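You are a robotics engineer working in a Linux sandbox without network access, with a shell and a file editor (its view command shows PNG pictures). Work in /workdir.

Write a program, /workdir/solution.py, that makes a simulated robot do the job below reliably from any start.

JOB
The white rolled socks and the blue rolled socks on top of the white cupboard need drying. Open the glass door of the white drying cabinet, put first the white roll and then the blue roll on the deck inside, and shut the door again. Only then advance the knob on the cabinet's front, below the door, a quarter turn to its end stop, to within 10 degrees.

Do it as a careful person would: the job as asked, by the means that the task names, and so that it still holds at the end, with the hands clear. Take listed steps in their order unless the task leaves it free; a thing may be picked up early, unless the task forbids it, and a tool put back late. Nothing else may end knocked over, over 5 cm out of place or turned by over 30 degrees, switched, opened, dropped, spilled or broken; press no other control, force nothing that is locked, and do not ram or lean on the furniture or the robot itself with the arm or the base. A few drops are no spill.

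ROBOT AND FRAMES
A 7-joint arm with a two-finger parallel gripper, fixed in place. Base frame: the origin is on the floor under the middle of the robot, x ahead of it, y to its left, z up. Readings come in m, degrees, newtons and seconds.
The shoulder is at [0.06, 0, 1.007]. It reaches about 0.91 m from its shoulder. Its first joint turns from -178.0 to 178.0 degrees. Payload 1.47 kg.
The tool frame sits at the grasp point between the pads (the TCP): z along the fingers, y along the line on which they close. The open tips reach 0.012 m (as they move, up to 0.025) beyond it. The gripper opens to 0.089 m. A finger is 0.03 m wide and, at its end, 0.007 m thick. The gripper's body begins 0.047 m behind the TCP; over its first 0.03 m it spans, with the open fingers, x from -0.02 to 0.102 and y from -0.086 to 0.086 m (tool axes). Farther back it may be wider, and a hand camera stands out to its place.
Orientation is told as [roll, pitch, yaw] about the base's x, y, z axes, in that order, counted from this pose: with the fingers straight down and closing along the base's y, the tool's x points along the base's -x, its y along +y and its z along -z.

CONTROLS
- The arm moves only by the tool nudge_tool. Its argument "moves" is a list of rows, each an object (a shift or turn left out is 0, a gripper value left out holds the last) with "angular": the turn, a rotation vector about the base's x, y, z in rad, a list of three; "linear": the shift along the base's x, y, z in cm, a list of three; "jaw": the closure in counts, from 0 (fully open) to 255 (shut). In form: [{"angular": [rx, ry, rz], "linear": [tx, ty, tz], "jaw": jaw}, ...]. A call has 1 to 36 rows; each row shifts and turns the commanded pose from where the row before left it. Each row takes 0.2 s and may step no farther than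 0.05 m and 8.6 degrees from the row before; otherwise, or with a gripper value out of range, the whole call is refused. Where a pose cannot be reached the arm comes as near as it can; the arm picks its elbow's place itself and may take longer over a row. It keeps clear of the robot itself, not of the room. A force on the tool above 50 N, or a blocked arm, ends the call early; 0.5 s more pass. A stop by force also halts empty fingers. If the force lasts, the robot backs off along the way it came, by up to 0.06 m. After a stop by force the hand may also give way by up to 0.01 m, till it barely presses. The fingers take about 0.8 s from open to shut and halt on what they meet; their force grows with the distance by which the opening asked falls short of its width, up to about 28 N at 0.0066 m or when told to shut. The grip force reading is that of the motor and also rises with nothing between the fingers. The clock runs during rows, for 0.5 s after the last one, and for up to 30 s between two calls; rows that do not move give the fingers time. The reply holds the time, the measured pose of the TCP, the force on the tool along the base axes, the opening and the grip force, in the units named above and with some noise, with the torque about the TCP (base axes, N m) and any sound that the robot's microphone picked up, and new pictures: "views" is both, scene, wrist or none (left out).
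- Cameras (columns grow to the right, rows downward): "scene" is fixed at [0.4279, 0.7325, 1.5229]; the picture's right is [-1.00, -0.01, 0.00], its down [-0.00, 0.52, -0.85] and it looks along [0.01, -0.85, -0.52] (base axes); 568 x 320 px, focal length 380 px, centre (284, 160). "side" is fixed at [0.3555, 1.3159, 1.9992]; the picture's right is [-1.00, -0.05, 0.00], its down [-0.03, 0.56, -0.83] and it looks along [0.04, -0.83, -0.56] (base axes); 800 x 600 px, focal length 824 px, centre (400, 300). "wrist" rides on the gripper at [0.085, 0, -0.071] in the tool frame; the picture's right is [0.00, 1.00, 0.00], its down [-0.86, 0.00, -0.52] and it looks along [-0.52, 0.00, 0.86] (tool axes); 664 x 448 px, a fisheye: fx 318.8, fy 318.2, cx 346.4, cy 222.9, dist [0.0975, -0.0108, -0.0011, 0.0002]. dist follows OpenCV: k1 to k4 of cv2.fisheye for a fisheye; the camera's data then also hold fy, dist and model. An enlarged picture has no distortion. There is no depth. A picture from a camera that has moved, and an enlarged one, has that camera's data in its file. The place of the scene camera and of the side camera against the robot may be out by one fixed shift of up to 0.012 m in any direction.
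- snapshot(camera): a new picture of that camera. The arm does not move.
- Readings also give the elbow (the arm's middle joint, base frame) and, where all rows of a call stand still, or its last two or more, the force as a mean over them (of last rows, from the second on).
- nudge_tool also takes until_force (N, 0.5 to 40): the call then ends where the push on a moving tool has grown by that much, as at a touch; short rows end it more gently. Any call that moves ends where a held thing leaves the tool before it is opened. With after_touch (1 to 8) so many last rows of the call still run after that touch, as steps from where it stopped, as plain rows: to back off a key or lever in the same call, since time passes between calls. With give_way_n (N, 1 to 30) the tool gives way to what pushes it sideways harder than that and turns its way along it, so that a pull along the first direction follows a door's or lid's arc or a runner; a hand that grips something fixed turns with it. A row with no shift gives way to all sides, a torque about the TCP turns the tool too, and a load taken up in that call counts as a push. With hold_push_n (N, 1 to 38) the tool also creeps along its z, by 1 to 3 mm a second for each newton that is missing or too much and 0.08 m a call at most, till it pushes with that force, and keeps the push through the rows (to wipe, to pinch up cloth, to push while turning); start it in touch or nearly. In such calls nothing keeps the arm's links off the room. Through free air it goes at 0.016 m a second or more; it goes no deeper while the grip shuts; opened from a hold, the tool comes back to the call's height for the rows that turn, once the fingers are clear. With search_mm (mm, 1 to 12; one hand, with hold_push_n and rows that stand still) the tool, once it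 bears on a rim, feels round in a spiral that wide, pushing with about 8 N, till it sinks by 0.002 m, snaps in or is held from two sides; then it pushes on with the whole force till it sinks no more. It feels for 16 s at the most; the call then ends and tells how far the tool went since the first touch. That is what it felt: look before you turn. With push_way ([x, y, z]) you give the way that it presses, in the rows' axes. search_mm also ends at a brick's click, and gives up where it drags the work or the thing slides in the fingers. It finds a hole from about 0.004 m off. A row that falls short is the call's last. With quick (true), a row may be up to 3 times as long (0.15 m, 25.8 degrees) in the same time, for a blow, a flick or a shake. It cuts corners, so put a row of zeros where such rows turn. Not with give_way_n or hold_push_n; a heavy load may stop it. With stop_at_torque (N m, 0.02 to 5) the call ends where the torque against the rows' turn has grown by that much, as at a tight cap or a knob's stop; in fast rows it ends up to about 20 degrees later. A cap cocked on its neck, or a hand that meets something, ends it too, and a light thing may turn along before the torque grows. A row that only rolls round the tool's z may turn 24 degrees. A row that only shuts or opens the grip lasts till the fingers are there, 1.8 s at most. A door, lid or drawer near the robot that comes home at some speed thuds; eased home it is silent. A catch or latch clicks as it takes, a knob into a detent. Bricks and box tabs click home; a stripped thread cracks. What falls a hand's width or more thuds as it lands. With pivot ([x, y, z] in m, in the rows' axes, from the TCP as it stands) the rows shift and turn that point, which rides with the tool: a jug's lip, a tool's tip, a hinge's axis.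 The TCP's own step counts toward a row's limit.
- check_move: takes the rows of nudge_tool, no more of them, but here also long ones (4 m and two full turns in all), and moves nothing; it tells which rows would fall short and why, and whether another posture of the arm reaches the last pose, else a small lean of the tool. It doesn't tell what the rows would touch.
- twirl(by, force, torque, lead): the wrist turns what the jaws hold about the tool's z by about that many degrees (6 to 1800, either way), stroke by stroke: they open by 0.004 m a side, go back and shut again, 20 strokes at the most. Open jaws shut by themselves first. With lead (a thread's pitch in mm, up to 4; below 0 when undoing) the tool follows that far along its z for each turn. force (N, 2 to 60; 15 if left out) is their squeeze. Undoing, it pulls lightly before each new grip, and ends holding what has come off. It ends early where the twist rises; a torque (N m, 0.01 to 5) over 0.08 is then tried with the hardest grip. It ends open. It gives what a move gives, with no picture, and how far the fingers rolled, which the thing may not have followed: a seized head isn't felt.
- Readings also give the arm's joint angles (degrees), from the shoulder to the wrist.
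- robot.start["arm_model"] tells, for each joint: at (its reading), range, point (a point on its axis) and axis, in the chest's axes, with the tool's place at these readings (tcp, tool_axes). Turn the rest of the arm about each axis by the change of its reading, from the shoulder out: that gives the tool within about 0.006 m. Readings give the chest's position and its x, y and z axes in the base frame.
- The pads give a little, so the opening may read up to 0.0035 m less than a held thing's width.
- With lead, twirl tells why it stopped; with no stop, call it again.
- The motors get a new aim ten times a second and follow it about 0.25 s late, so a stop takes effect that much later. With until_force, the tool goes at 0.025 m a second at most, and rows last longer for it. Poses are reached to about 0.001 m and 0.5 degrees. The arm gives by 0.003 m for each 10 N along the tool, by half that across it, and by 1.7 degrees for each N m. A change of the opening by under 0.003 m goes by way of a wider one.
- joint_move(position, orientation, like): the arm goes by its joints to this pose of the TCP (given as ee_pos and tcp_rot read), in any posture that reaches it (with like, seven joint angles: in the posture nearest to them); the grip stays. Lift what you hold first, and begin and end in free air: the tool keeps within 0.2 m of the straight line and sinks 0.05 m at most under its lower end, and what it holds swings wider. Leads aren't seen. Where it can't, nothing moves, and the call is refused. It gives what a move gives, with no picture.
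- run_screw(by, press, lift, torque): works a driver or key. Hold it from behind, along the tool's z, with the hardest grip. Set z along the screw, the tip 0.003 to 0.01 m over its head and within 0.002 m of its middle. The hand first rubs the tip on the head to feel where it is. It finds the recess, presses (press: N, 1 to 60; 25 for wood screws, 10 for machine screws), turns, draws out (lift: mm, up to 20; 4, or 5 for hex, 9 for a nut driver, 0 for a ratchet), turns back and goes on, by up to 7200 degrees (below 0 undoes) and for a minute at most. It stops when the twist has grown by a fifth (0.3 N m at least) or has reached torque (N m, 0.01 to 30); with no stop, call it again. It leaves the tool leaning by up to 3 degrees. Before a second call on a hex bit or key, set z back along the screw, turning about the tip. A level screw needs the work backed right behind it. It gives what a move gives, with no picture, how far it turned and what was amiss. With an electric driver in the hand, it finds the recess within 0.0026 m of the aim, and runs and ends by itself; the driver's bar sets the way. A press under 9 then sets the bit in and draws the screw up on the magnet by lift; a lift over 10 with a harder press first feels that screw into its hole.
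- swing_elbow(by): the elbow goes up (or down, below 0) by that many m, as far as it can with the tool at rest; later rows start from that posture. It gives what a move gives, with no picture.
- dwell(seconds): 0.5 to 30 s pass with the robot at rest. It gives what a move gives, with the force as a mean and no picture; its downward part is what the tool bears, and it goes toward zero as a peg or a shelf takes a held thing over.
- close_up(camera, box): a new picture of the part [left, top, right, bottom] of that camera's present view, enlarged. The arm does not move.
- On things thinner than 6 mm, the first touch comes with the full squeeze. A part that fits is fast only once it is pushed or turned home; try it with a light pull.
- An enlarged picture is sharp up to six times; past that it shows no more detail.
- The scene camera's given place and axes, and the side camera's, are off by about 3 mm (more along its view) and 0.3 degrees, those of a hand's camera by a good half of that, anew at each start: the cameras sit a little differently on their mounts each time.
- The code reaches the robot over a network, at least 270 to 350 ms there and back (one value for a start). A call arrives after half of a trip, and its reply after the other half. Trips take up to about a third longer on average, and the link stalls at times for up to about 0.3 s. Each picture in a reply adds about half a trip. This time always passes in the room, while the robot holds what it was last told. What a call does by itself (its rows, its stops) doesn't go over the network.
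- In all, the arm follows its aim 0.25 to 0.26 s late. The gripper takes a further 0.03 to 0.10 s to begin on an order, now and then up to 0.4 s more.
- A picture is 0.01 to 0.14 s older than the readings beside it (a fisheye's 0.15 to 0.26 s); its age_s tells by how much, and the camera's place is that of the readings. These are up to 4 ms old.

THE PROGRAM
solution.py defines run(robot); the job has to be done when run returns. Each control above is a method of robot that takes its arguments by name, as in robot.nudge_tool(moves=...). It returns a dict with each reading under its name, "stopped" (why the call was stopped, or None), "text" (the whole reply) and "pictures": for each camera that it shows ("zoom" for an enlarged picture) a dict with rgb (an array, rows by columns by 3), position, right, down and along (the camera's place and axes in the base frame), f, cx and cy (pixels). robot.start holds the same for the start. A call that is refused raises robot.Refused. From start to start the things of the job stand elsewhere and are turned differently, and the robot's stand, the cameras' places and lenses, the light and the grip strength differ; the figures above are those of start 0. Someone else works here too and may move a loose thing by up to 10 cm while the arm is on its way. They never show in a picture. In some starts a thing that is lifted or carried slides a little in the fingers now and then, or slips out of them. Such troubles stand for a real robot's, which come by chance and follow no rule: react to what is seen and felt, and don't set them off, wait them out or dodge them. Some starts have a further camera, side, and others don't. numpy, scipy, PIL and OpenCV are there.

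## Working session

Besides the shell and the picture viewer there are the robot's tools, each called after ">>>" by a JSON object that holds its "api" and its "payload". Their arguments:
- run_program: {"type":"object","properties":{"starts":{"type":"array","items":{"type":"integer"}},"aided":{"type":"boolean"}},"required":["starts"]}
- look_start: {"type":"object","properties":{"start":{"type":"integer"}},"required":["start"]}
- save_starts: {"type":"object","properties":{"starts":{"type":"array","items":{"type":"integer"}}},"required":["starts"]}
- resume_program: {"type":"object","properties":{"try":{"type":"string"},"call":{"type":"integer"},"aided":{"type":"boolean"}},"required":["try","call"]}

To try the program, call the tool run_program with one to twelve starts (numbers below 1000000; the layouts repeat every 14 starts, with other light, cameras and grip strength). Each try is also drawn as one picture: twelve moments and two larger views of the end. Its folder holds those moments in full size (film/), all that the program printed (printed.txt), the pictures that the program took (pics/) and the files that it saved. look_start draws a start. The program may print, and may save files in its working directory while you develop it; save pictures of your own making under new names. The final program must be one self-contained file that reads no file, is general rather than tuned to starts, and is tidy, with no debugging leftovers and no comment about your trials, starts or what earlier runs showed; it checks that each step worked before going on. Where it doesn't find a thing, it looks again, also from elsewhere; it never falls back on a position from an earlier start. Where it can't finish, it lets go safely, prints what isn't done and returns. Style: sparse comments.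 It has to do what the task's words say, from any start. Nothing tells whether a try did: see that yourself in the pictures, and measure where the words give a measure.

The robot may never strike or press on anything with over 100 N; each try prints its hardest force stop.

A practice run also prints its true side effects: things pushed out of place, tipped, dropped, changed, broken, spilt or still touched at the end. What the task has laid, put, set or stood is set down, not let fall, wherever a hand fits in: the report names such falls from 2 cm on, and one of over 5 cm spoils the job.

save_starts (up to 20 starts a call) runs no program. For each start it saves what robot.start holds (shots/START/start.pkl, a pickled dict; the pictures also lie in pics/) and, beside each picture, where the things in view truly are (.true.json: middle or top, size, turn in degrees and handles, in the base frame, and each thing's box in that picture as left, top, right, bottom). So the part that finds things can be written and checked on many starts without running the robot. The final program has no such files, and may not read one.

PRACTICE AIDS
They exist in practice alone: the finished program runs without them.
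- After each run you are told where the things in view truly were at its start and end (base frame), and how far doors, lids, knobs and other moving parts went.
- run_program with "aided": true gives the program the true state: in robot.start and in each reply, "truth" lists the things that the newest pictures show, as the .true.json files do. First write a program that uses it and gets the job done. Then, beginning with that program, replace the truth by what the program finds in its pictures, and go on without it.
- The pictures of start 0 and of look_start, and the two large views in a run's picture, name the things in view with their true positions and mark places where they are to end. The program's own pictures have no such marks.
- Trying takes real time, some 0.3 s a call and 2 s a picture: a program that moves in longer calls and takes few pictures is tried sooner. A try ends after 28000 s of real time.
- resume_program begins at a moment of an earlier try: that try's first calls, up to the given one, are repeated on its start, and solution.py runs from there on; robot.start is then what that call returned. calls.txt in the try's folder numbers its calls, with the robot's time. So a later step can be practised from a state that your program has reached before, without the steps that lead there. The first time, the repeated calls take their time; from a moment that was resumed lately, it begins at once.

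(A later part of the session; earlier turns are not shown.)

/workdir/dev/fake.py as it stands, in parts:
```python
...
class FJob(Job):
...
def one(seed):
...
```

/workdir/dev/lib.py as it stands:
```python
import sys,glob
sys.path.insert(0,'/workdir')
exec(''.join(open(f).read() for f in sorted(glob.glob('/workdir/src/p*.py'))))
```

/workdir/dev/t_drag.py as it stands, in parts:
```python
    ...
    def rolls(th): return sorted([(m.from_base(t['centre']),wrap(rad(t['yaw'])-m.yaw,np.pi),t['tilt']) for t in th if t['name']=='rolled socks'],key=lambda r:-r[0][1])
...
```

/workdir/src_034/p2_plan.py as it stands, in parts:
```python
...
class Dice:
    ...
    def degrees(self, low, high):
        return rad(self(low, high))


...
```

```bash
tail -2 /tmp/fake1.txt | cut -c1-250; cd /workdir/dev; cat > why120.py <<'E'
from fake import *
import fake
f0=FJob.set_down
def sd(s,setting):
    load=s.model.load; r=f0(s,setting)
    print('   set_down',s.held,'load',load[0],load[1],r,(s.model.rolls[s.held][0],round(np.degrees(s.model.rolls[s.held][1]))) if r else '',file=sys.stderr,flush=True); return r
FJob.set_down=sd
if __name__=='__main__':
    r=one(int(sys.argv[1])); print(r['desc'],r['text'])
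E
(for s in 120 60; do OMP_NUM_THREADS=1 timeout 250 python why120.py $s 2>&1 | cut -c1-200 | head -8; done > /tmp/a.txt &) ; OMP_NUM_THREADS=1 timeout 250 python why120.py 105 2>&1 | cut -c1-200 | head -8; sleep 60; cat /tmp/a.txt
```

```text
120 [-0.702  0.208] 45 [0.104 0.157] -55 [0.048 0.319] 19 t 466 cpu 51 least 0.004 [ 0.026 -0.187  0.924] n 11 len 4.04 noroute 0 noway 30 Stopped: the blue roll does not get onto the deck. Not done: put the blue roll on the deck; shut the door; turn
126 [-0.702  0.208] 45 [0.207 0.075] 86 [0.027 0.085] 57 t 162 cpu 13 least 0.013 [-0.297 -0.109  1.   ] n 1 len 0.39 noroute 0 noway 39 Stopped: the white roll is out of reach. Not done: put the white roll on the deck; put the blue roll on the deck;
   set_down white load [ 0.005 -0.     0.015] [ 0.643 -0.024  0.766] True (array([ 0.087, -0.185,  0.893]), -15)
   set_down blue load [ 0.011 -0.002  0.016] [ 0.638 -0.124  0.76 ] False 
   set_down blue load [ 0.011 -0.002  0.016] [ 0.638 -0.124  0.76 ] True (array([0.056, 0.226, 0.83 ]), 7)
   set_down blue load [ 0.001 -0.001  0.019] [ 0.42  -0.07   0.905] False 
   set_down blue load [ 0.001 -0.001  0.019] [ 0.42  -0.07   0.905] True (array([0.036, 0.248, 0.83 ]), -4)
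   set_down blue load [ 0.003 -0.003  0.024] [ 0.422 -0.14   0.896] False 
   set_down blue load [ 0.003 -0.003  0.024] [ 0.422 -0.14   0.896] True (array([0.051, 0.227, 0.83 ]), -1)
   set_down blue load [ 0.011 -0.006  0.03 ] [ 0.49  -0.202  0.848] False 
   set_down white load [0.002 0.001 0.014] [0.638 0.125 0.76 ] True (array([ 0.088, -0.192,  0.893]), -22)
   set_down blue load [ 0.007 -0.002  0.019] [ 0.51  -0.124  0.851] False 
   set_down blue load [ 0.007 -0.002  0.019] [ 0.51  -0.124  0.851] True (array([0.047, 0.228, 0.83 ]), -1)
   set_down blue load [ 0.006 -0.003  0.019] [ 0.437 -0.155  0.886] False 
   set_down blue load [ 0.006 -0.003  0.019] [ 0.437 -0.155  0.886] True (array([0.049, 0.231, 0.83 ]), -5)
   set_down blue load [ 0.004 -0.002  0.024] [ 0.413 -0.112  0.904] False 
   set_down blue load [ 0.004 -0.002  0.024] [ 0.413 -0.112  0.904] True (array([0.041, 0.23 , 0.83 ]), -4)
   set_down blue load [ 0.003 -0.002  0.02 ] [ 0.399 -0.11   0.91 ] False 
```

```bash
cd /workdir; ls; wc -l src/*; cat src/p3_steps.py
```

```text
build.sh
dev
m_scene0.png
m_scene1.png
m_side0.png
m_side1.png
m_wrist0.png
m_wrist1.png
pics
runs
shots
solution.py
src
src_013
src_018
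src_024
src_033
src_034
src_handy
start0
t.png
tab.py
truth.py
   66 src/p0_head.py
  221 src/p1_arm.py
  186 src/p2_plan.py
  221 src/p3_steps.py
  108 src/p4_robot.py
  233 src/p5_sight.py
  355 src/p6_job.py
 1390 total


# ---------------------------------------------------------------- the ways to do each step

def looking(target, distance, azimuth, down):
    """Poses from which the hand camera sees the target above the finger tips."""
    def step(dice):
        around, over, away = dice(-1, 1), dice(-1, 1), dice(*distance)
        sight_azimuth = rad(np.mean(azimuth) + around * np.ptp(azimuth) / 2)
        sight_down = rad(np.mean(down) + over * np.ptp(down) / 2)
        R = aim(sight_azimuth, sight_down - rad(20))
        camera = target - away[:, None] * aim(sight_azimuth, sight_down)[..., 2]
        cost = 0.004 * (around ** 2 + over ** 2) + 0.03 * away
        return Ways((camera - apply(R, [.085, 0, -.071]))[:, None], R, cost)
    return step


def resting(model):
    """Poses high up and well inside the arm's reach."""
    def step(dice):
        around = dice.degrees(-60, 60)
        p = model.shoulder + dice(.3, .55)[:, None] * heading(around) + dice(.18, .4)[:, None] * UP
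        return Ways(p[:, None], aim(around + dice.degrees(-30, 30), dice.degrees(20, 90)), dice(0, .005))
    return step


DOOR_WIDTH, DOOR_LEAD = 0.042, 4


def swinging(start, end):
    """Take the handle, swing it from one angle to the other and draw back.

    The hand rolls round the upright bar as it goes, so that the arm need not follow the door's turn.
    """
    swing = np.linspace(0, 1, int(abs(end - start) / rad(5)) + 2)
    swing = np.r_[[0] * DOOR_LEAD, swing, [1] * DOOR_LEAD]
    back = np.zeros(len(swing))
    back[:DOOR_LEAD] = back[:-DOOR_LEAD - 1:-1] = np.linspace(1, 0, DOOR_LEAD + 1)[:-1]
    angles = start + (end - start) * swing

    def step(dice):
        inner = dice.degrees(-40, 15)
        outer = np.minimum(inner + dice(-.1, .7) * abs(end - start), rad(40))
        lean = inner[:, None] + (outer - inner)[:, None] * (swing if end > start else 1 - swing)
        camera_under = (dice() < 0.5) & (min(start, end) > rad(30))
        steep = dice()
        down = rad(np.where(camera_under, 35 + 37 * steep, 5 + 50 * steep))
        R = aim(lean - angles, down[:, None], np.pi * camera_under[:, None])
        high = np.interp(down, rad([30, 60, 80]), [0, .028, .036])
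        P = (apply(turn(UP, -angles), HANDLE) + high[:, None, None] * UP
             - R[..., 2] * (0.007 + 0.06 * back)[:, None])
        return Ways(P, R, 0.003 * abs(outer - inner) + 0.002 * down, angles)
    return step


GRASP_LEAD = 5


def surface_gap(points, centre, yaw):
    """Distance of points from a lying roll, which is wider than it is high."""
    along, across, up = np.moveaxis(abs((points - centre) @ turn(UP, yaw)), -1, 0)
    out = np.hypot(np.maximum(across - ROLL_HALF_WIDTH + ROLL_RADIUS, 0), up)
    return np.hypot(np.maximum(along - ROLL_HALF, 0), np.maximum(out - ROLL_RADIUS, 0))


def grasping(model, centre, yaw, pitch, liked, least_hold, most_slant):
    """Grips across the roll, with the hand pitched along its axis: come in, grip, lift."""
    hand = hand_balls(model.width)
    stations = centre + np.linspace(-ROLL_HALF, ROLL_HALF, 35)[:, None] * heading(yaw)
    spare = least_hold / 5 * (np.linalg.norm(centre - model.shoulder) > REACH)

    def step(dice):
        along = yaw + np.pi * (dice() > 0.5)
        skew, cant, down = dice.degrees(-25, 25), dice.degrees(-28, 28), dice.degrees(*pitch)
        short, high = dice(-.005, .056 - least_hold), dice(.002, .016)
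        R = turn(heading(along), cant) @ aim(along + skew, down)
        p = centre - short[:, None] * heading(along) + high[:, None] * UP

        # The roll's axis has to run through the pads for a good stretch, and the open hand must miss it.
        in_tool = (stations - p[:, None]) @ R
        on_pad = (abs(in_tool[..., 0]) < .012) & (abs(in_tool[..., 2]) < tip_reach(2 * ROLL_RADIUS) - .003)
        hold = on_pad.mean(1) * 2 * ROLL_HALF
        p += R[..., 1] * ((in_tool[..., 1] * on_pad).sum(1) / np.maximum(on_pad.sum(1), 1))[:, None]
        way = unit(R[..., 2] - (dice() * (down < rad(60)))[:, None] * UP)
        inward = line(p - 0.11 * way, p, GRASP_LEAD + 1)
        balls = inward[:, -3:, None] + (hand[:, :3] @ R.swapaxes(1, 2))[:, None]
        miss = (surface_gap(balls, centre, yaw) - hand[:, 3]).min((1, 2))
        palm = surface_gap(p - .047 * R[..., 2], centre, yaw)
        reach = np.linalg.norm(p - model.shoulder, axis=1)
        slant = abs(R[..., 1] @ heading(yaw))
        good = ((hold - 0.02 * slant > least_hold) & (slant < most_slant) & (miss > spare) & (palm > .005)
                & (reach < REACH))

        home = 0.4 * np.clip(reach - 0.8, 0, 0.1)[:, None] * unit((model.shoulder - p) * [1, 1, 0])
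        P = np.concatenate([inward, line(p, p + 0.06 * UP + home, 4)], 1)
        cost = (0.05 * skew ** 2 + 0.08 * cant ** 2 + 0.5 * np.maximum(.03 - hold, 0)
                + 0.15 * abs(short - 0.012) + 0.8 * np.maximum(.006 - miss, 0)
                + 0.04 * abs(down - rad(liked)))
        return Ways(P, R, np.where(good, cost, np.inf), along=along)
    return step


def carried(p, R, centre, along):
    """A gripped roll's centre and axis in the tool frame; the pads square it up only a little."""
    centre, axis = (centre - p) @ R, heading(along) @ R
    return centre * [1, .7, 1] + 0.005 * axis, unit(axis * [1, .8, 1])


STROKE_LEAD, STROKE = 4, np.linspace(0, 1, 5)


def stroking(model, tips, R, stroke, end, cost):
    """Ways for the shut finger tips to come down, make a stroke that leaves a roll at end, and rise."""
    p = tips - tip_reach(0) * R[..., 2]
    stroke = p[:, None] + stroke
    lead = line(p + 0.11 * UP - 0.06 * unit(R[..., 2] * [1, 1, 0]), p + 0.04 * UP, STROKE_LEAD)
    P = np.concatenate([lead, p[:, None], stroke, stroke[:, -1:] + 0.06 * UP], 1)
    near = CLUTTER + CABINET + [roll_block(*r) for r in model.rolls.values()]
    good = (np.linalg.norm(p - model.shoulder, axis=1) < REACH) & (end[:, 0] > 0.02) & (gap_to(end, near) > 0.03)
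    return Ways(P, R, np.where(good, cost + 0.1 * np.linalg.norm(end[:, :2] - EASY_PLACE, axis=1), np.inf))


def raking(model, centre, yaw):
    """Hook behind a roll that lies crosswise and draw it in."""
    outward = unit((centre - model.shoulder) * [1, 1, 0])
    across = heading(yaw + np.pi / 2) * np.copysign(1, heading(yaw + np.pi / 2) @ outward)

    def step(dice):
        axis = heading(yaw + np.pi * (dice() < 0.5))
        along, behind, sideways = dice(-.035, .01), dice(.026, .042), dice(0, 1.2)
        R = aim(np.arctan2(outward[1], outward[0]) + dice.degrees(-35, 35), dice.degrees(15, 70))
        tips = centre + along[:, None] * axis + np.outer(behind, across) + 0.02 * UP
        pull = -0.06 * unit(outward + np.outer(sideways, across))
        cost = 0.2 * abs(along + 0.015) + 0.004 * abs(sideways - 0.7) - behind - 0.02 * axis @ outward
        cost[(across @ outward < 0.4) | (axis @ outward < -0.15)] = np.inf
        return stroking(model, tips, R, pull[:, None] * STROKE[:, None], centre + pull, cost)
    return step


def rolling(model, centre, yaw):
    """Press on a roll, on or behind its top, and roll it nearer or clear of what it lies against."""
    outward = centre - model.shoulder

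    def step(dice):
        way = heading(yaw + np.pi * (0.5 + (dice() < 0.5)))
        along, behind = dice(-.03, .03), dice(0, .035)[:, None]
        R = aim(np.arctan2(outward[1], outward[0]) + dice.degrees(-45, 45), dice.degrees(15, 70),
                dice.degrees(-40, 40))
        tips = centre + np.outer(along, heading(yaw)) - behind * way + (0.035 - 0.3 * behind) * UP
        stroke = ((0.04 + 2 * behind) * way)[:, None] * STROKE[:, None] - np.outer(0.02 * STROKE ** 4, UP)
        end = centre + (0.02 + 2 * behind) * way
        cost = 0.4 * abs(along) - behind[:, 0]
        cost[np.linalg.norm(end - model.shoulder, axis=1) > max(np.linalg.norm(outward) - 0.006, 0.86)] = np.inf
        return stroking(model, tips, R, stroke, end, cost)
    return step


def setting_poses(load, places, along, tilt, cant):
    """Tool poses that hold a roll just over places on a surface, with its far end tilted down."""
    centre, axis = load
    normal = unit(np.cross(axis, [0, -1, 0]))
    held = np.stack([axis, np.cross(normal, axis), normal], 1)
    R = turn(UP, along) @ turn([0, 1, 0], tilt) @ turn([1, 0, 0], cant) @ held.T
    rise = ROLL_RADIUS * np.cos(tilt) + 0.048 * abs(np.sin(tilt)) + 0.008
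    return places + rise[:, None] * UP - apply(R, centre), R


DECK_LEAD = 8


def stowing(load, first):
    """Carry a roll in through the doorway and lower it to just over the deck."""
    def step(dice):
        places = np.c_[dice(.085, .15), dice(-.26, -.185) if first else dice(-.27, -.08), np.full(dice.n, DECK)]
        along, tilt, cant = dice.degrees(-45, 20), dice.degrees(-15, 12), dice.degrees(-12, 12)
        p, R = setting_poses(load, places, along, tilt, cant)
        over = p + 0.012 * UP
        outside = over - heading(along * dice()) * (places[:, :1] + 0.03)
        P = np.concatenate([outside[:, None], line(outside, over, DECK_LEAD - 1), p[:, None]], 1)
        P[..., 2] += dice(0, .04)[:, None] * np.linspace(1, 0, DECK_LEAD + 1) ** 2
        cost = (0.15 * tilt ** 2 + 0.15 * cant ** 2 + 0.005 * along ** 2 + 0.1 * abs(places[:, 0] - 0.105)
                + 0.15 * abs(places[:, 1] + (0.24 if first else 0.14)))
        return Ways(P, R, cost, centre=places + ROLL_RADIUS * UP, along=along)
    return step


def parking(model, load):
    """Lower a roll to just over a free place on the cupboard, where it is easy to take again."""
    def step(dice):
        places = np.c_[dice(.025, .12), dice(.1, .36), np.full(dice.n, TOP)]
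        along, tilt, cant = dice.degrees(-25, 25), dice.degrees(-15, 15), dice.degrees(-12, 12)
        p, R = setting_poses(load, places, along, tilt, cant)
        away = 0.05 * UP - dice(.02, .08)[:, None] * R[..., 2]
        cost = (0.15 * tilt ** 2 + 0.15 * cant ** 2 + 0.05 * along ** 2
                + 0.1 * np.linalg.norm(places[:, :2] - EASY_PLACE, axis=1))
        for other, _ in model.rolls.values():
            cost += 0.3 * np.maximum(0.13 - abs(places[:, 1] - other[1]), 0) * (other[2] < DECK)
        return Ways(line(p + 1.2 * away, p, 6), R, cost, centre=places + ROLL_RADIUS * UP, along=along)
    return step


KNOB_LEAD, KNOB_OPENING = 4, 0.040


def turning(sweep):
    """Take the knob between the finger tips, a little over its middle, and turn about its axis."""
    rows = int(sweep / rad(7)) + 2
    turned = np.r_[np.zeros(KNOB_LEAD), np.linspace(0, sweep, rows), np.full(KNOB_LEAD, sweep)]
    back = np.zeros(len(turned))
    back[:KNOB_LEAD] = back[:-KNOB_LEAD - 1:-1] = np.linspace(1, 0, KNOB_LEAD + 1)[:-1]

    def step(dice):
        down, lean, offset = dice.degrees(4, 24), dice.degrees(-8, 2), dice(.003, .008)
        R = aim(lean, down)
        corner = tip_reach(KNOB_WIDTH) * R[:, 0, 2] + 0.015 * abs(R[:, 0, 0]) + 0.022 * abs(R[:, 0, 1])
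        p = np.c_[-0.0035 - corner, np.zeros(dice.n), offset]
        p[:, 1:] += R[:, 1:, 2] / R[:, :1, 2] * (p[:, :1] + 0.011)
        spin = turn([1, 0, 0], (dice.degrees(-10, 10) - sweep / 2)[:, None] + turned)
        P = KNOB + apply(spin, p[:, None]) + back[:, None] * [-0.06, 0, 0.006]
        return Ways(P, spin @ R[:, None], 0.012 * down + 0.03 * abs(lean) + 0.2 * offset)
    return step
```

```bash
cd /workdir; cat src/p6_job.py
```

```text
# ---------------------------------------------------------------- the job

FRONT_LOOK = np.array([0, -.17, .93]), (.3, .42)
LOOKOUTS = [((.07, .2, .83), (.32, .42), (-40, 40), (50, 85)), ((.2, .15, .83), (.3, .5), (-60, 10), (35, 70)),
            ((.1, -.17, .89), (.22, .35), (-35, 20), (15, 40)), ((.08, .42, .83), (.3, .42), (-10, 70), (45, 85)),
            ((.03, .15, .83), (.25, .35), (-90, 0), (55, 88)), ((.18, -.17, 1.13), (.3, .5), (-60, 10), (25, 70))]
# Grips: the hand's pitch and its liked value, the least hold along the roll, the most slant across it.
LOW_GRIP, STEEP_GRIP, TIP_GRIP = ((18, 40), 24, .021, .32), ((18, 85), 45, .014, .45), ((12, 35), 24, .007, .45)
RELEASE_WIDTH = 0.078


class Job:
    def __init__(self, robot):
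        self.robot, self.arm = robot, Arm(robot)
        self.model, self.held = self.arm.model, None

    # -------- looking

    def hand_view(self, picture):
        p, R = self.arm.pose()
        return View(picture, hand_parts(self.model.to_base(p), self.model.axes @ R, self.model.width))

    def look(self):
        """A picture by the hand camera, taken anew if its exposure has not settled yet."""
        picture = self.robot.snapshot(camera='wrist')['pictures']['wrist']
        if (np.min(picture['rgb'], 2) > 249).mean() > 0.06:
            self.robot.dwell(seconds=0.8)
            picture = self.robot.snapshot(camera='wrist')['pictures']['wrist']
        return self.hand_view(picture)

    def look_closer(self, view, place, radius):
        place, size = self.model.to_base(place), np.array(view.light.shape[::-1])
        half = np.clip(radius * view.pixels_per_m(place), 38, size[1] / 2 - 4)
        middle = np.clip(view.project(place), half, size - half)
        box = [int(x) for x in (*(middle - half), *(middle + half))]
        return self.hand_view(self.robot.close_up(camera='wrist', box=box)['pictures']['zoom'])

    def glances(self):
        """Growing sets of views of the room: the hand rises and turns its camera round."""
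        views = [self.hand_view(picture) if camera == 'wrist' else View(picture)
                 for camera, picture in self.robot.start['pictures'].items()]
        yield views
        self.arm.shift(0.08 * UP, until_force=8)
        for roll in rad([75, 0, -75, -140]) * np.copysign(1, self.arm.q[6]):
            goal = np.r_[self.arm.q[:6], roll]
            self.arm.move(*self.model.tool(line(self.arm.q[None], goal[None], 12)[0]), 0.03)
            views.append(self.look())
            yield views

    def find_cabinet(self):
        for views in self.glances():
            (best, pose), *others = cabinet_guesses(views, self.model.shoulder_in_base)
            rival = max([0] + [value for value, other in others if np.linalg.norm(other - pose) > 0.1])
            if best > max(22, rival + 5):
                break
        self.model.place(pose[:3], pose[3])
        if best < 12 or not self.measure_cabinet():
            raise Stuck('the drying cabinet is not to be seen')

    def measure_cabinet(self):
        """Place the cabinet's frame by near looks at its shut front; False if none fits."""
        guess, good_fit = np.r_[self.model.origin, self.model.yaw], 24
        for azimuth in (-45, 15), (-10, 20), (-45, -20), (-45, 15):
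            if self.arm.travel(looking(*FRONT_LOOK, azimuth, (28, 64))) is None:
                continue
            pose, fit = cabinet_pose(self.look(), guess)
            if fit > good_fit and np.linalg.norm(pose - guess) < 0.12:
                self.model.place(pose[:3], pose[3])
                good_fit = fit
            if good_fit > 32:
                break
        return good_fit > 24

    def see_roll(self, colour):
        """Look for a roll from where the hand is, and note its place; False if it doesn't show."""
        view = self.look()
        places = [p for surface in SURFACES.values() for p in roll_places(view, self.model, colour, surface)[:5]]
        places += [centre for name, (centre, _) in self.model.rolls.items() if name == colour]
        fits = sorted((fit_roll(view, self.model, colour, p) for p in places), key=lambda f: -f[2] * min(f[3], 1))
        for near, _, fit, shown in fits[:3]:
            if fit * shown > 0.2:
                centre, yaw, fit, shown = fit_roll(self.look_closer(view, near, 0.09), self.model, colour, near)
                if fit > 0.72 and shown > 0.5:
                    self.model.rolls[colour] = centre, yaw
                    return True
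        return False

    def find_roll(self, colour, from_here=True):
        if from_here and self.see_roll(colour):
            return
        for target, *angles in LOOKOUTS:
            if self.arm.travel(looking(np.array(target), *angles)) is not None and self.see_roll(colour):
                return
        raise Stuck(f'the {colour} roll is not to be seen')

    def has_moved(self, colour):
        before, _ = self.model.rolls[colour]
        self.find_roll(colour)
        return np.linalg.norm(self.model.rolls[colour][0] - before) > 0.015

    def see_door(self):
        """Note the door's angle if the picture shows another than was thought; False then."""
        angle, fit = door_angle(self.look(), self.model)
        if fit < 16 or abs(max(angle, 0) - self.model.door) < rad(3):
            return True
        self.model.door = max(angle, 0)
        return False

    def see_knob(self):
        return knob_angle(self.look_closer(self.look(), KNOB - [KNOB_DEPTH, 0, 0], 0.035), self.model)

    # -------- the door

    def swing_door(self, goal):
        arm, model, clicks = self.arm, self.model, self.arm.clicks
        for _ in range(8):
            arm.jaws(DOOR_WIDTH)
            end = max(goal, rad(2)) if abs(goal - model.door) < rad(66) else DOOR_HALF_OPEN
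            way = arm.travel(swinging(model.door, end)) or arm.travel(swinging(model.door, (model.door + end) / 2))
            if way is None:
                raise Stuck('there is no free way to the handle')
            if not self.see_door():
                continue
            P, R, shut = way.P[0], way.R[0], False
            held = arm.move(P[:DOOR_LEAD + 1], R[:DOOR_LEAD + 1], until_force=8) and 0.005 < arm.jaws(0) < 0.018
            if held:
                arm.guide(P[DOOR_LEAD:-DOOR_LEAD], R[DOOR_LEAD:-DOOR_LEAD])
                if goal == 0 and self.handle_angle() < rad(4.5):
                    bears = not arm.shift([0.03, 0, 0], 0.001, until_force=5)
                    shut = bears and self.handle_angle() < rad(3.5 if arm.clicks > clicks else 1.5)
                model.door = 0.0 if shut else max(self.handle_angle(), 0)
            arm.jaws(DOOR_WIDTH)
            arm.shift(-0.06 * arm.pose()[1][:, 2])
            if self.see_door() and (abs(model.door - goal) < rad(4) if goal else shut):
                return
            if model.door < rad(3) and (goal or not held):
                self.measure_cabinet()
        raise Stuck('the door does not follow the hand')

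    def handle_angle(self):
        p, R = self.arm.pose()
        bar = p + 0.007 * R[:, 2]
        return wrap(np.arctan2(HANDLE[1], HANDLE[0]) - np.arctan2(bar[1], bar[0]))

    # -------- the rolls

    def pick(self, colour, grip):
        """Take a roll up; False if the arm has no such grip on it where it lies."""
        arm, model = self.arm, self.model
        for _ in range(6):
            arm.jaws(OPEN)
            centre, yaw = model.rolls[colour]
            way = arm.travel(grasping(model, centre, yaw, *grip), model.without(colour))
            if way is None:
                return False
            if not self.see_roll(colour):
                self.find_roll(colour, from_here=False)
                continue

            seen, seen_yaw = model.rolls[colour]
            turned = wrap(seen_yaw - yaw, np.pi)
            P, R = seen + (way.P[0] - centre) @ turn(UP, turned).T, turn(UP, turned) @ way.R[0, 0]
            if (np.linalg.norm(seen - centre) > 0.012 or abs(turned) > rad(8)
                    or not arm.can_do(Ways(P[None], R[None], way.cost), model.without(colour))):
                continue
            if arm.move(P[:GRASP_LEAD + 1], R, until_force=4) and self.between_fingers(colour):
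                if 0.03 < arm.jaws(0) < 0.068:
                    model.load = carried(*arm.pose(), seen, way.facts['along'][0] + turned)
                    self.held = colour
                    del model.rolls[colour]
                    arm.move(P[GRASP_LEAD + 1:], R)
                    return True
                arm.jaws(OPEN)
            arm.move(P[0], R)
            self.find_roll(colour)
        raise Stuck(f'the {colour} roll escapes the fingers')

    def between_fingers(self, colour):
        centre, _ = self.model.rolls[colour]
        seen, _, fit, _ = fit_roll(self.look(), self.model, colour, centre)
        return fit > 0.4 and np.linalg.norm(seen - centre) < 0.012

    def set_down(self, setting):
        """Carry the held roll to a place and lower it till it bears; False if it is still held."""
        arm, model = self.arm, self.model
        for _ in range(6):
            way = arm.travel(setting(model.load), model.but(width=RELEASE_WIDTH))
            if way is None:
                return False
            P, R = way.P[0], way.R[0, 0]
            if arm.move(P, R, until_force=5) and not arm.shift(-0.03 * UP, 0.003, until_force=3):
                model.load = None
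                arm.jaws(RELEASE_WIDTH)
                arm.move(P[-2::-1], R)
                model.rolls[self.held] = way.facts['centre'][0], way.facts['along'][0]
                return True

            # It touched too soon or not at all, so it hangs otherwise than was thought.
            p, _ = arm.pose()
            nearest = np.linalg.norm(P - p, axis=1).argmin()
            arm.move(P[nearest::-1] + 0.003 * UP, R)
            model.load = model.load[0] + (0.015 if p[2] < P[-1, 2] - 0.025 else -0.012) * R[2], model.load[1]
        return False

    def park(self):
        if not self.set_down(lambda load: parking(self.model, load)):
            raise Stuck(f'there is no free place for the {self.held} roll')

    def stroke(self, colour, kind):
        """Move a roll with the shut finger tips; False if the arm has no such stroke."""
        arm = self.arm
        arm.jaws(0)
        rest = self.model.without(colour)
        way = arm.travel(kind(rest, *self.model.rolls[colour]), rest)
        if way is None:
            return False
        P, R = way.P[0], way.R[0, 0]
        if arm.move(P[:STROKE_LEAD], R, until_force=4):
            arm.move(P[STROKE_LEAD], R, 0.003, until_force=2)
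            P = P[STROKE_LEAD + 1:-1] * [1, 1, 0] + arm.pose()[0] * UP
            if kind is rolling:
                arm.move(P, R, 0.002, hold_push_n=6, push_way=[0, 0, -1])
            else:
                arm.move(P, R, 0.005, until_force=10)
        arm.shift(0.06 * UP - 0.02 * R[:, 2])
        arm.jaws(OPEN)
        return True

    def bring_nearer(self, colour):
        """Move a roll that is hard to take; False if the hand gets no hold on it at all."""
        try:
            if not (self.pick(colour, STEEP_GRIP) or self.stroke(colour, raking)
                    or self.stroke(colour, rolling) or self.pick(colour, TIP_GRIP)):
                return False
            if self.model.load is not None:
                self.park()
        except Slipped:
            self.arm.jaws(OPEN)
        self.find_roll(colour)
        return True

    def can_take(self, colour, grip, door):
        model = self.model.but(door=door, width=OPEN)
        return possible(model.without(colour), grasping(model, *model.rolls[colour], *grip), model)

    def can_move(self, colour, door):
        model = self.model.but(door=door, width=0)
        rest = model.without(colour)
        return (any(self.can_take(colour, grip, door) for grip in (STEEP_GRIP, TIP_GRIP))
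                or any(possible(rest, kind(rest, *model.rolls[colour]), model) for kind in (raking, rolling)))

    def make_ready(self, colour):
        """See to it that the roll lies where it can be taken once the door is wide open."""
        for _ in range(7):
            if self.can_take(colour, LOW_GRIP, DOOR_OPEN) or not self.bring_nearer(colour):
                return

    def prepare(self):
        self.find_roll('white', from_here=False)
        self.find_roll('blue')
        self.make_ready('white')
        self.make_ready('blue')

    def on_deck(self, colour):
        centre, yaw = self.model.rolls[colour]
        front = centre[0] - ROLL_HALF * abs(np.cos(yaw)) - ROLL_RADIUS * abs(np.sin(yaw))
        return abs(centre[2] - DECK - ROLL_RADIUS) < 0.02 and front > 0.027

    def stow(self, colour):
        for _ in range(10):
            if self.on_deck(colour):
                return
            try:
                if self.pick(colour, LOW_GRIP):
                    if not self.set_down(lambda load: stowing(load, colour == 'white')):
                        self.park()
                    self.find_roll(colour)
                elif not (self.bring_nearer(colour) or self.has_moved(colour)):
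                    if not self.can_move(colour, DOOR_HALF_OPEN):
                        raise Stuck(f'the {colour} roll is out of reach')
                    self.swing_door(DOOR_HALF_OPEN)
                    self.make_ready(colour)
                    self.swing_door(DOOR_OPEN)
            except Slipped:
                self.arm.jaws(OPEN)
                self.find_roll(colour)
        if not self.on_deck(colour):
            raise Stuck(f'the {colour} roll does not get onto the deck')

    def shut_door(self):
        if self.see_roll('white'):
            self.stow('white')
        self.swing_door(0)

    # -------- the knob

    def turn_knob(self):
        arm, angle = self.arm, 0.0
        for _ in range(5):
            arm.jaws(KNOB_OPENING)
            way = arm.travel(turning(rad(96) - angle), self.model.but(knob_in_the_way=False))
            if way is None:
                raise Stuck('there is no free way to the knob')

            # The knob is shallow, so the finger tips first feel for the panel behind it.
            P, R = way.P[0, KNOB_LEAD:-KNOB_LEAD], way.R[0, KNOB_LEAD:-KNOB_LEAD]
            if arm.move(P[0] - [0.01, 0, 0], R[0], until_force=4):
                arm.move(P[0] + [0.009, 0, 0], R[0], 0.0012, until_force=2.5)
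            deeper = arm.pose()[0][0] - P[0, 0] - 0.004
            if deeper > -0.011:
                P = P + [deeper, 0, 0]
                if arm.move(P[0], R[0]) and 0.024 < arm.jaws(0) < 0.034:
                    arm.guide(P, R, stop_at_torque=0.4)
            arm.jaws(KNOB_OPENING)
            arm.shift([-0.06, 0, 0.006])
            seen = self.see_knob()
            if seen is None and arm.travel(looking(KNOB, (.18, .26), (-30, 10), (15, 40))):
                seen = self.see_knob()
            if seen is None:
                raise Stuck('the mark on the knob is not to be seen')
            if seen > rad(85):
                return
            angle = max(seen, 0)
        raise Stuck('the knob does not follow the fingers')

    def withdraw(self):
        if self.model.load is not None:
            self.park()
        elif self.model.width < KNOB_OPENING - 0.005:
            self.arm.jaws(KNOB_OPENING)
        self.arm.travel(resting(self.model), tries=5)


def run(robot):
    warnings.simplefilter('ignore', RuntimeWarning)
    job = Job(robot)
    steps = [('find the cabinet', job.find_cabinet), ('find the rolls', job.prepare),
             ('open the door', lambda: job.swing_door(DOOR_OPEN)),
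             ('put the white roll on the deck', lambda: job.stow('white')),
             ('put the blue roll on the deck', lambda: job.stow('blue')),
             ('shut the door', job.shut_door), ('turn the knob', job.turn_knob)]
    for i, (_, step) in enumerate(steps):
        try:
            step()
        except (Stuck, robot.Refused) as reason:
            print(f'Stopped: {reason}. Not done:', '; '.join(name for name, _ in steps[i:]) + '.')
            break
    else:
        print('Both rolls are on the deck, the door is shut and the knob is at its end stop.')
    try:
        job.withdraw()
    except (Stuck, Slipped, robot.Refused) as reason:
        print('The hand could not draw back:', reason)
```

```bash
cd /workdir; cat src/p0_head.py src/p2_plan.py src/p4_robot.py; cat dev/why120.py
```

```text
"""Dry two sock rolls: open the cabinet, lay them on its deck, shut it, turn the knob to DRY.

All planning is done in the cabinet's frame, which is found in the pictures: the origin is on the
floor under the door's hinge, x points into the cabinet, y to its left, z up.
"""
import copy
import itertools
import warnings

import cv2
import numpy as np
from scipy import ndimage
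from scipy.spatial.transform import Rotation

rad = np.radians
UP = np.array([0.0, 0.0, 1.0])

# The furniture's build, in the cabinet's frame.
TOP, DECK = 0.800, 0.864
SURFACES = {'cupboard': (TOP, (-.06, .41), (.01, .72)), 'deck': (DECK, (0, .34), (-.32, -.02)),
            'roof': (1.102, (0, .376), (-.34, 0))}
HANDLE = np.array([-0.036, -0.315, 0.985])
KNOB = np.array([0.0, -0.243, 0.829])
KNOB_DEPTH, KNOB_WIDTH = 0.017, 0.030
ROLL_HALF, ROLL_HALF_WIDTH, ROLL_RADIUS = 0.0425, 0.035, 0.0295
DOOR_OPEN, DOOR_HALF_OPEN = rad(106), rad(60)
EASY_PLACE = np.array([0.05, 0.23])
OPEN, REACH = 0.0886, 0.904


class Stuck(Exception):
    """A step cannot be done."""


class Slipped(Exception):
    """The roll has left the fingers."""


def unit(v):
    v = np.asarray(v, float)
    return v / (np.linalg.norm(v, axis=-1, keepdims=True) + 1e-12)


def turn(axis, angle):
    """Rotation matrices about an axis; both may be arrays."""
    vector = np.asarray(axis, float) * np.asarray(angle, float)[..., None]
    return Rotation.from_rotvec(vector.reshape(-1, 3)).as_matrix().reshape(vector.shape + (3,))


def apply(R, v):
    return (R @ np.asarray(v, float)[..., None])[..., 0]


def heading(angle):
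    angle = np.asarray(angle, float)
    return np.stack([np.cos(angle), np.sin(angle), np.zeros_like(angle)], -1)


def aim(azimuth, down, roll=0.0):
    """Tool axes that point along an azimuth and down by an angle, with the camera on top."""
    level = np.array([[0.0, 0, 1], [0, -1, 0], [1, 0, 0]])
    return turn(UP, azimuth) @ turn([0, 1, 0], down) @ level @ turn(UP, roll)


def wrap(angle, period=2 * np.pi):
    return (angle + period / 2) % period - period / 2


# ---------------------------------------------------------------- planning

RNG = np.random.default_rng(7)
CHOICES = 10


class Dice:
    """Hands out the free choices of a step, one for each row of a table of numbers from 0 to 1."""

    def __init__(self, table):
        self.n, self.columns = len(table), iter(table.T)

    def __call__(self, low=0.0, high=1.0):
        return low + (high - low) * next(self.columns)

    def degrees(self, low, high):
        return rad(self(low, high))


class Ways:
    """Ways to do one step: each a path of tool poses, with a cost and the door's angle on the way."""

    def __init__(self, P, R, cost, door=None, **facts):
        self.P = P
        self.R = np.broadcast_to(R if R.ndim == 4 else R[:, None], P.shape + (3,))
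        self.cost, self.door, self.facts = cost, door, facts

    def __getitem__(self, which):
        return Ways(self.P[which], self.R[which], self.cost[which], self.door,
                    **{k: v[which] for k, v in self.facts.items()})


def line(a, b, n):
    """n points from just after a to b, for batches of points."""
    return a[:, None] + (b - a)[:, None] * (np.arange(1, n + 1) / n)[:, None]


def strain(Q):
    """A small cost for postures that are twisted or near a joint's limit."""
    near_limit = np.maximum(0, rad(25) - np.minimum(Q - Q_LOW, Q_HIGH - Q))
    near_limit[..., 3] *= Q[..., 3] > rad(90)
    twist = Q[..., 2] ** 2 + 0.3 * Q[..., 4] ** 2 + 0.3 * Q[..., 6] ** 2
    return (0.001 * twist + 0.01 * near_limit.sum(-1)).max(-1)


def rate(model, ways, Q):
    """Score of each way when begun in its posture, and by how much it fails."""
    path, fault = model.track(Q, ways.P, ways.R)
    room = np.full(path.shape[:2], -0.05)
    room[fault < 0.02] = model.clearance(path[fault < 0.02], ways.door)
    jerk = abs(np.diff(path, axis=1, prepend=Q[:, None])).max((1, 2), initial=0)
    least = room.min(1, initial=9)
    score = (np.minimum(least, 0.012) + 0.4 * np.minimum(room, 0.04).mean(1)
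             - strain(path) - 0.02 * jerk - ways.cost)
    return score, fault + np.maximum(-least, 0)


def merit(score, fault):
    return score - 3 * fault - 0.06 * (fault > 0)


def shake(table, by):
    return np.clip(table + RNG.normal(0, by, table.shape) * (RNG.random(table.shape) < 0.6), 0, 1)


def first_postures(model, p, R):
    way = model.to_base(p - 0.2 * R[..., 2]) - model.shoulder_in_base
    Q = RNG.normal(rad([0, 10, 0, 95, 0, 45, 0]), rad([20, 25, 35, 25, 60, 45, 0]), (len(p), 7))
    Q[:, 0] += np.arctan2(way[:, 1], way[:, 0])
    rest = model.tool(Q)[1].swapaxes(1, 2) @ R
    Q[:, 6] = np.arctan2(rest[:, 1, 0] - rest[:, 0, 1], rest[:, 0, 0] + rest[:, 1, 1])
    return model.solve(np.clip(Q, Q_LOW, Q_HIGH), p, R, 16)[0]


def search(model, step, before, n=700, rounds=4):
    """Breed good choices for a step, each with a posture to begin it in; the best come first."""
    table = RNG.random((8 * n, CHOICES))
    table = table[np.isfinite(step(Dice(table)).cost)]
    if not len(table):
        return table, np.zeros((0, 7)), np.zeros(0)
    table = np.resize(table, (n, CHOICES))
    ways = step(Dice(table))
    Q = first_postures(model, ways.P[:, 0], ways.R[:, 0])
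    for k in range(rounds):
        Q, _ = model.solve(Q, ways.P[:, 0], ways.R[:, 0], 6)
        score, fault = rate(model, ways, Q)
        fault += np.maximum(0.006 - before.clearance(Q), 0)
        best = np.argsort(-merit(score, fault))[:50]
        if k == rounds - 1:
            best = best[(fault[best] == 0) & np.isfinite(score[best])]
            return table[best], Q[best], score[best]
        parents = np.resize(best, n // 2)
        table = np.r_[table[best], shake(table[parents], 0.2 / (1 + k))]
        Q = np.r_[Q[best], Q[parents] + RNG.normal(0, rad(16) / (1 + k), (len(parents), 7))]
        ways = step(Dice(table))


def possible(model, step, before):
    return any(len(search(model, step, before)[0]) for _ in range(2))


def free_moves(model, A, B, least, n):
    """Whether straight joint moves keep this much room."""
    return model.clearance(line(*np.broadcast_arrays(A, B), n)).min(1, initial=9) > least


def stopovers(model, q, n, least):
    """This posture, and others that it leads to with the hand raised or drawn back."""
    p, R = model.tool(q)
    far = RNG.uniform(0.2, 1, (n, 1))
    shift = (RNG.uniform(0, .42, (n, 1)) * UP - RNG.uniform(0, .12, (n, 1)) * R[:, 2]
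             + RNG.uniform(0, .15, (n, 1)) * unit(model.shoulder - p) + RNG.normal(0, .05, (n, 3)))
    tilt = turn(RNG.normal(0, .25, (n, 3)), far[:, 0])
    Q, _ = model.solve(np.tile(q, (n, 1)), p + far * shift, tilt @ R, 6)
    Q = Q[model.clearance(Q) > least]
    return np.r_[q[None], Q[free_moves(model, q[None], Q, least, 8)]]


def routes(model, q, goals, least):
    """Short routes to each goal, as four corners with straight joint moves between them."""
    early, found = stopovers(model, q, 120, least), []
    for goal in goals:
        late = stopovers(model, goal, 40, least)
        corners = np.array([(q, a, b, goal) for a in early for b in late])
        length = np.linalg.norm(np.diff(corners, axis=1), axis=-1).sum(1)
        corners = corners[np.argsort(length * RNG.uniform(1, 1.6, len(length)))[:70]]
        room = model.clearance(line(corners[:, 1], corners[:, 2], 14)).min(1)
        found.append(np.resize(corners[np.argsort(-np.minimum(room, least), kind='stable')], (6, 4, 7)))
    return np.concatenate(found)


def route_poses(model, corners):
    """Tool poses, evenly spaced, along routes."""
    legs = abs(np.diff(corners, axis=1)).max(-1) + 1e-6
    marks = np.c_[np.zeros(len(legs)), np.cumsum(legs, 1)]
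    n = int(marks[:, -1].max() / rad(4)) + 3
    Q = np.array([[np.interp(np.linspace(0, m[-1], n + 1)[1:], m, c[:, j]) for j in range(7)]
                  for m, c in zip(marks, corners)])
    return model.tool(Q.swapaxes(1, 2))


def rate_route(model, q, P, R):
    """Like rate, for routes from q; also the postures along them."""
    path, fault = model.track(np.tile(q, (len(P), 1)), P, R)
    gaps = model.gaps(path)
    room = gaps.min(2)
    # A part that is too near already has to work its way out.
    needed = np.minimum(0.005, model.gaps(q) - 0.002 + 0.001 * np.arange(P.shape[1])[:, None])
    steps = np.diff(path, axis=1, prepend=np.tile(q, (len(P), 1, 1)))
    score = (0.3 * np.minimum(room.min(1), 0.025) + 0.3 * np.minimum(room, 0.04).mean(1)
             - 0.5 * strain(path) - 0.001 * np.linalg.norm(steps, axis=-1).sum(1)
             - 0.02 * abs(steps).max((1, 2)))
    if model.load is not None:
        # Carry by a short, low way, and over the furniture where that can be.
        over_floor = gap_to(P * [1, 1, 0], [CUPBOARD]) > 0.005
        care = 0.012 + 0.012 * over_floor + 0.06 * np.maximum(P[..., 2] - 1.2, 0)
        score -= (care[:, 1:] * np.linalg.norm(np.diff(P, axis=1), axis=-1)).sum(1)
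    return score, fault + np.maximum(needed - gaps, 0).max((1, 2)), path


def plan(model, q, step, during, choices):
    """A route from q and the way to do the step at its end; None if none is found."""
    table, goals, hoped = choices
    nearby = 0.003 * np.linalg.norm(goals - q, axis=1) + RNG.uniform(0, 0.004, len(goals))
    pick = np.argsort(nearby - hoped)[:10]
    corners = routes(model, q, goals[pick], min(0.012, model.clearance(q[None])[0] - 0.002))
    table = np.repeat(table[pick], len(corners) // len(pick), 0)
    for k in range(14):
        ways = step(Dice(table))
        corners[:, 3], miss = model.solve(corners[:, 3], ways.P[:, 0], ways.R[:, 0], 6)
        P, R = route_poses(model, corners)
        on_route, route_fault, path = rate_route(model, q, P, R)
        score, fault = rate(during, ways, path[:, -1])
        fault += route_fault + np.maximum(miss - 0.001, 0)
        order = np.argsort(-merit(score + on_route, fault))[:8]
        i = order[0]
        done = fault[i] == 0 and np.isfinite(score[i])
        if done and k >= 2 and score[i] > hoped[0] - 0.002 * k:
            break
        parents = np.resize(order, 40)
        noise = RNG.normal(0, 1, (40, 4, 7)) * RNG.uniform(0, 1, (40, 1, 1)) * rad([0, 12, 12, 6])[:, None]
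        table = np.r_[table[order], shake(table[parents], 0.05)]
        corners = np.r_[corners[order], np.clip(corners[parents] + noise, Q_LOW, Q_HIGH)]
    return (P[i], R[i], ways[[i]]) if done else None


# ---------------------------------------------------------------- moving the real arm

class Arm:
    """The real arm, moved by poses in the cabinet's frame."""

    def __init__(self, robot):
        self.robot = robot
        start = robot.start
        self.model = Model(np.add(start['chest position'], start['arm_model']['point'][0]))
        self.clicks = 0
        self.note(start)

    def note(self, reply):
        self.reply, self.q = reply, rad(reply['joint angles'])
        self.clicks += 'click' in (reply.get('heard') or '')
        self.model.width = min(reply['gripper_width'], OPEN)
        if self.model.load is not None and self.model.width < 0.02:
            self.model.load = None
            raise Slipped
        return reply

    def pose(self):
        R = Rotation.from_euler('xyz', self.reply['tcp_rot'], degrees=True).as_matrix() * [-1, 1, -1]
        return self.model.from_base(self.reply['ee_pos']), self.model.axes.T @ R

    def force(self):
        return np.asarray(self.reply['force']) @ self.model.axes

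    def rows(self, P, R, pace, start=None):
        """The rows through the poses, and for each the pose that it heads for."""
        rows, goals = [], []
        here, axes = start or self.pose()
        for k, (p, r, most) in enumerate(zip(P, R, np.broadcast_to(pace, len(P)))):
            shift = self.model.axes @ (p - here)
            spin = self.model.axes @ Rotation.from_matrix(r @ axes.T).as_rotvec()
            n = int(max(np.linalg.norm(shift), np.linalg.norm(spin) / 4) / most) + 1
            rows += [{'linear': (100 * shift / n).tolist(), 'angular': (spin / n).tolist()}] * n
            goals += [k] * n
            here, axes = p, r
        return rows, goals

    def move(self, P, R, pace=0.02, start=None, **how):
        """Go through the poses; False if the arm was stopped on the way."""
        P = np.reshape(P, (-1, 3))
        rows, _ = self.rows(P, np.broadcast_to(R, P.shape + (3,)), pace, start)
        for i in range(0, len(rows), 36):
            if self.note(self.robot.nudge_tool(moves=rows[i:i + 36], **how))['stopped']:
                if self.model.load is not None:
                    self.note(self.robot.dwell(seconds=0.8))
                return False
        return True

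    def shift(self, by, pace=0.02, **how):
        p, R = self.pose()
        return self.move(p + by, R, pace, **how)

    def guide(self, P, R, **how):
        """Lead a hinged thing along the poses, giving way to where it pushes the hand."""
        P = P.copy()
        for i in range(0, len(P) - 1, 3):
            push = np.linalg.norm(self.force())
            P[i + 1:] += 0.00015 * max(push - 4, 0) * unit(self.force())
            if push > 35 or not self.move(P[i + 1:i + 4], R[i + 1:i + 4], 0.012, (P[i], R[i]), **how):
                return False
        return True

    def jaws(self, width):
        """Ask for an opening, and tell the one that comes about."""
        jaw = int(round(np.interp(width, [0, .0189, .0539, .072, OPEN], [255, 200, 100, 50, 0])))
        return self.note(self.robot.nudge_tool(moves=[{'jaw': jaw}]))['gripper_width']

    def follow(self, P, R):
        """Go along a route piece by piece while the rest of it stays free, slowly where it is tight."""
        while len(P):
            _, fault, path = rate_route(self.model, self.q, P[None], R[None])
            if fault[0] > 0.003:
                return False
            pace = np.clip(0.006 + 0.8 * ndimage.minimum_filter1d(self.model.clearance(path[0]), 3), 0.012, 0.03)
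            _, goals = self.rows(P, R, pace)
            n = max(goals[20], 1) if len(goals) > 24 else len(P)
            if not self.move(P[:n], R[:n], pace[:n]):
                return False
            P, R = P[n:], R[n:]
        return True

    def can_do(self, way, during):
        return rate(during, way, self.q[None])[1][0] < 0.002

    def travel(self, step, during=None, tries=16):
        """Go to where the step can begin; the way to do it from there, or None."""
        during, no_way, no_route = during or self.model, 0, 0
        for _ in range(tries):
            choices = search(during, step, self.model)
            if not len(choices[0]):
                no_way += 1
                if no_way == 3:
                    break
                continue
            found = plan(self.model, self.q, step, during, choices)
            if found is None:
                no_route += 1
                if no_route % 3 == 0:
                    self.travel(resting(self.model), tries=2)
            elif self.follow(*found[:2]) and self.can_do(found[2], during):
                return found[2]
        return None
from fake import *
import fake
f0=FJob.set_down
def sd(s,setting):
    load=s.model.load; r=f0(s,setting)
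    print('   set_down',s.held,'load',load[0],load[1],r,(s.model.rolls[s.held][0],round(np.degrees(s.model.rolls[s.held][1]))) if r else '',file=sys.stderr,flush=True); return r
FJob.set_down=sd
if __name__=='__main__':
    r=one(int(sys.argv[1])); print(r['desc'],r['text'])
```

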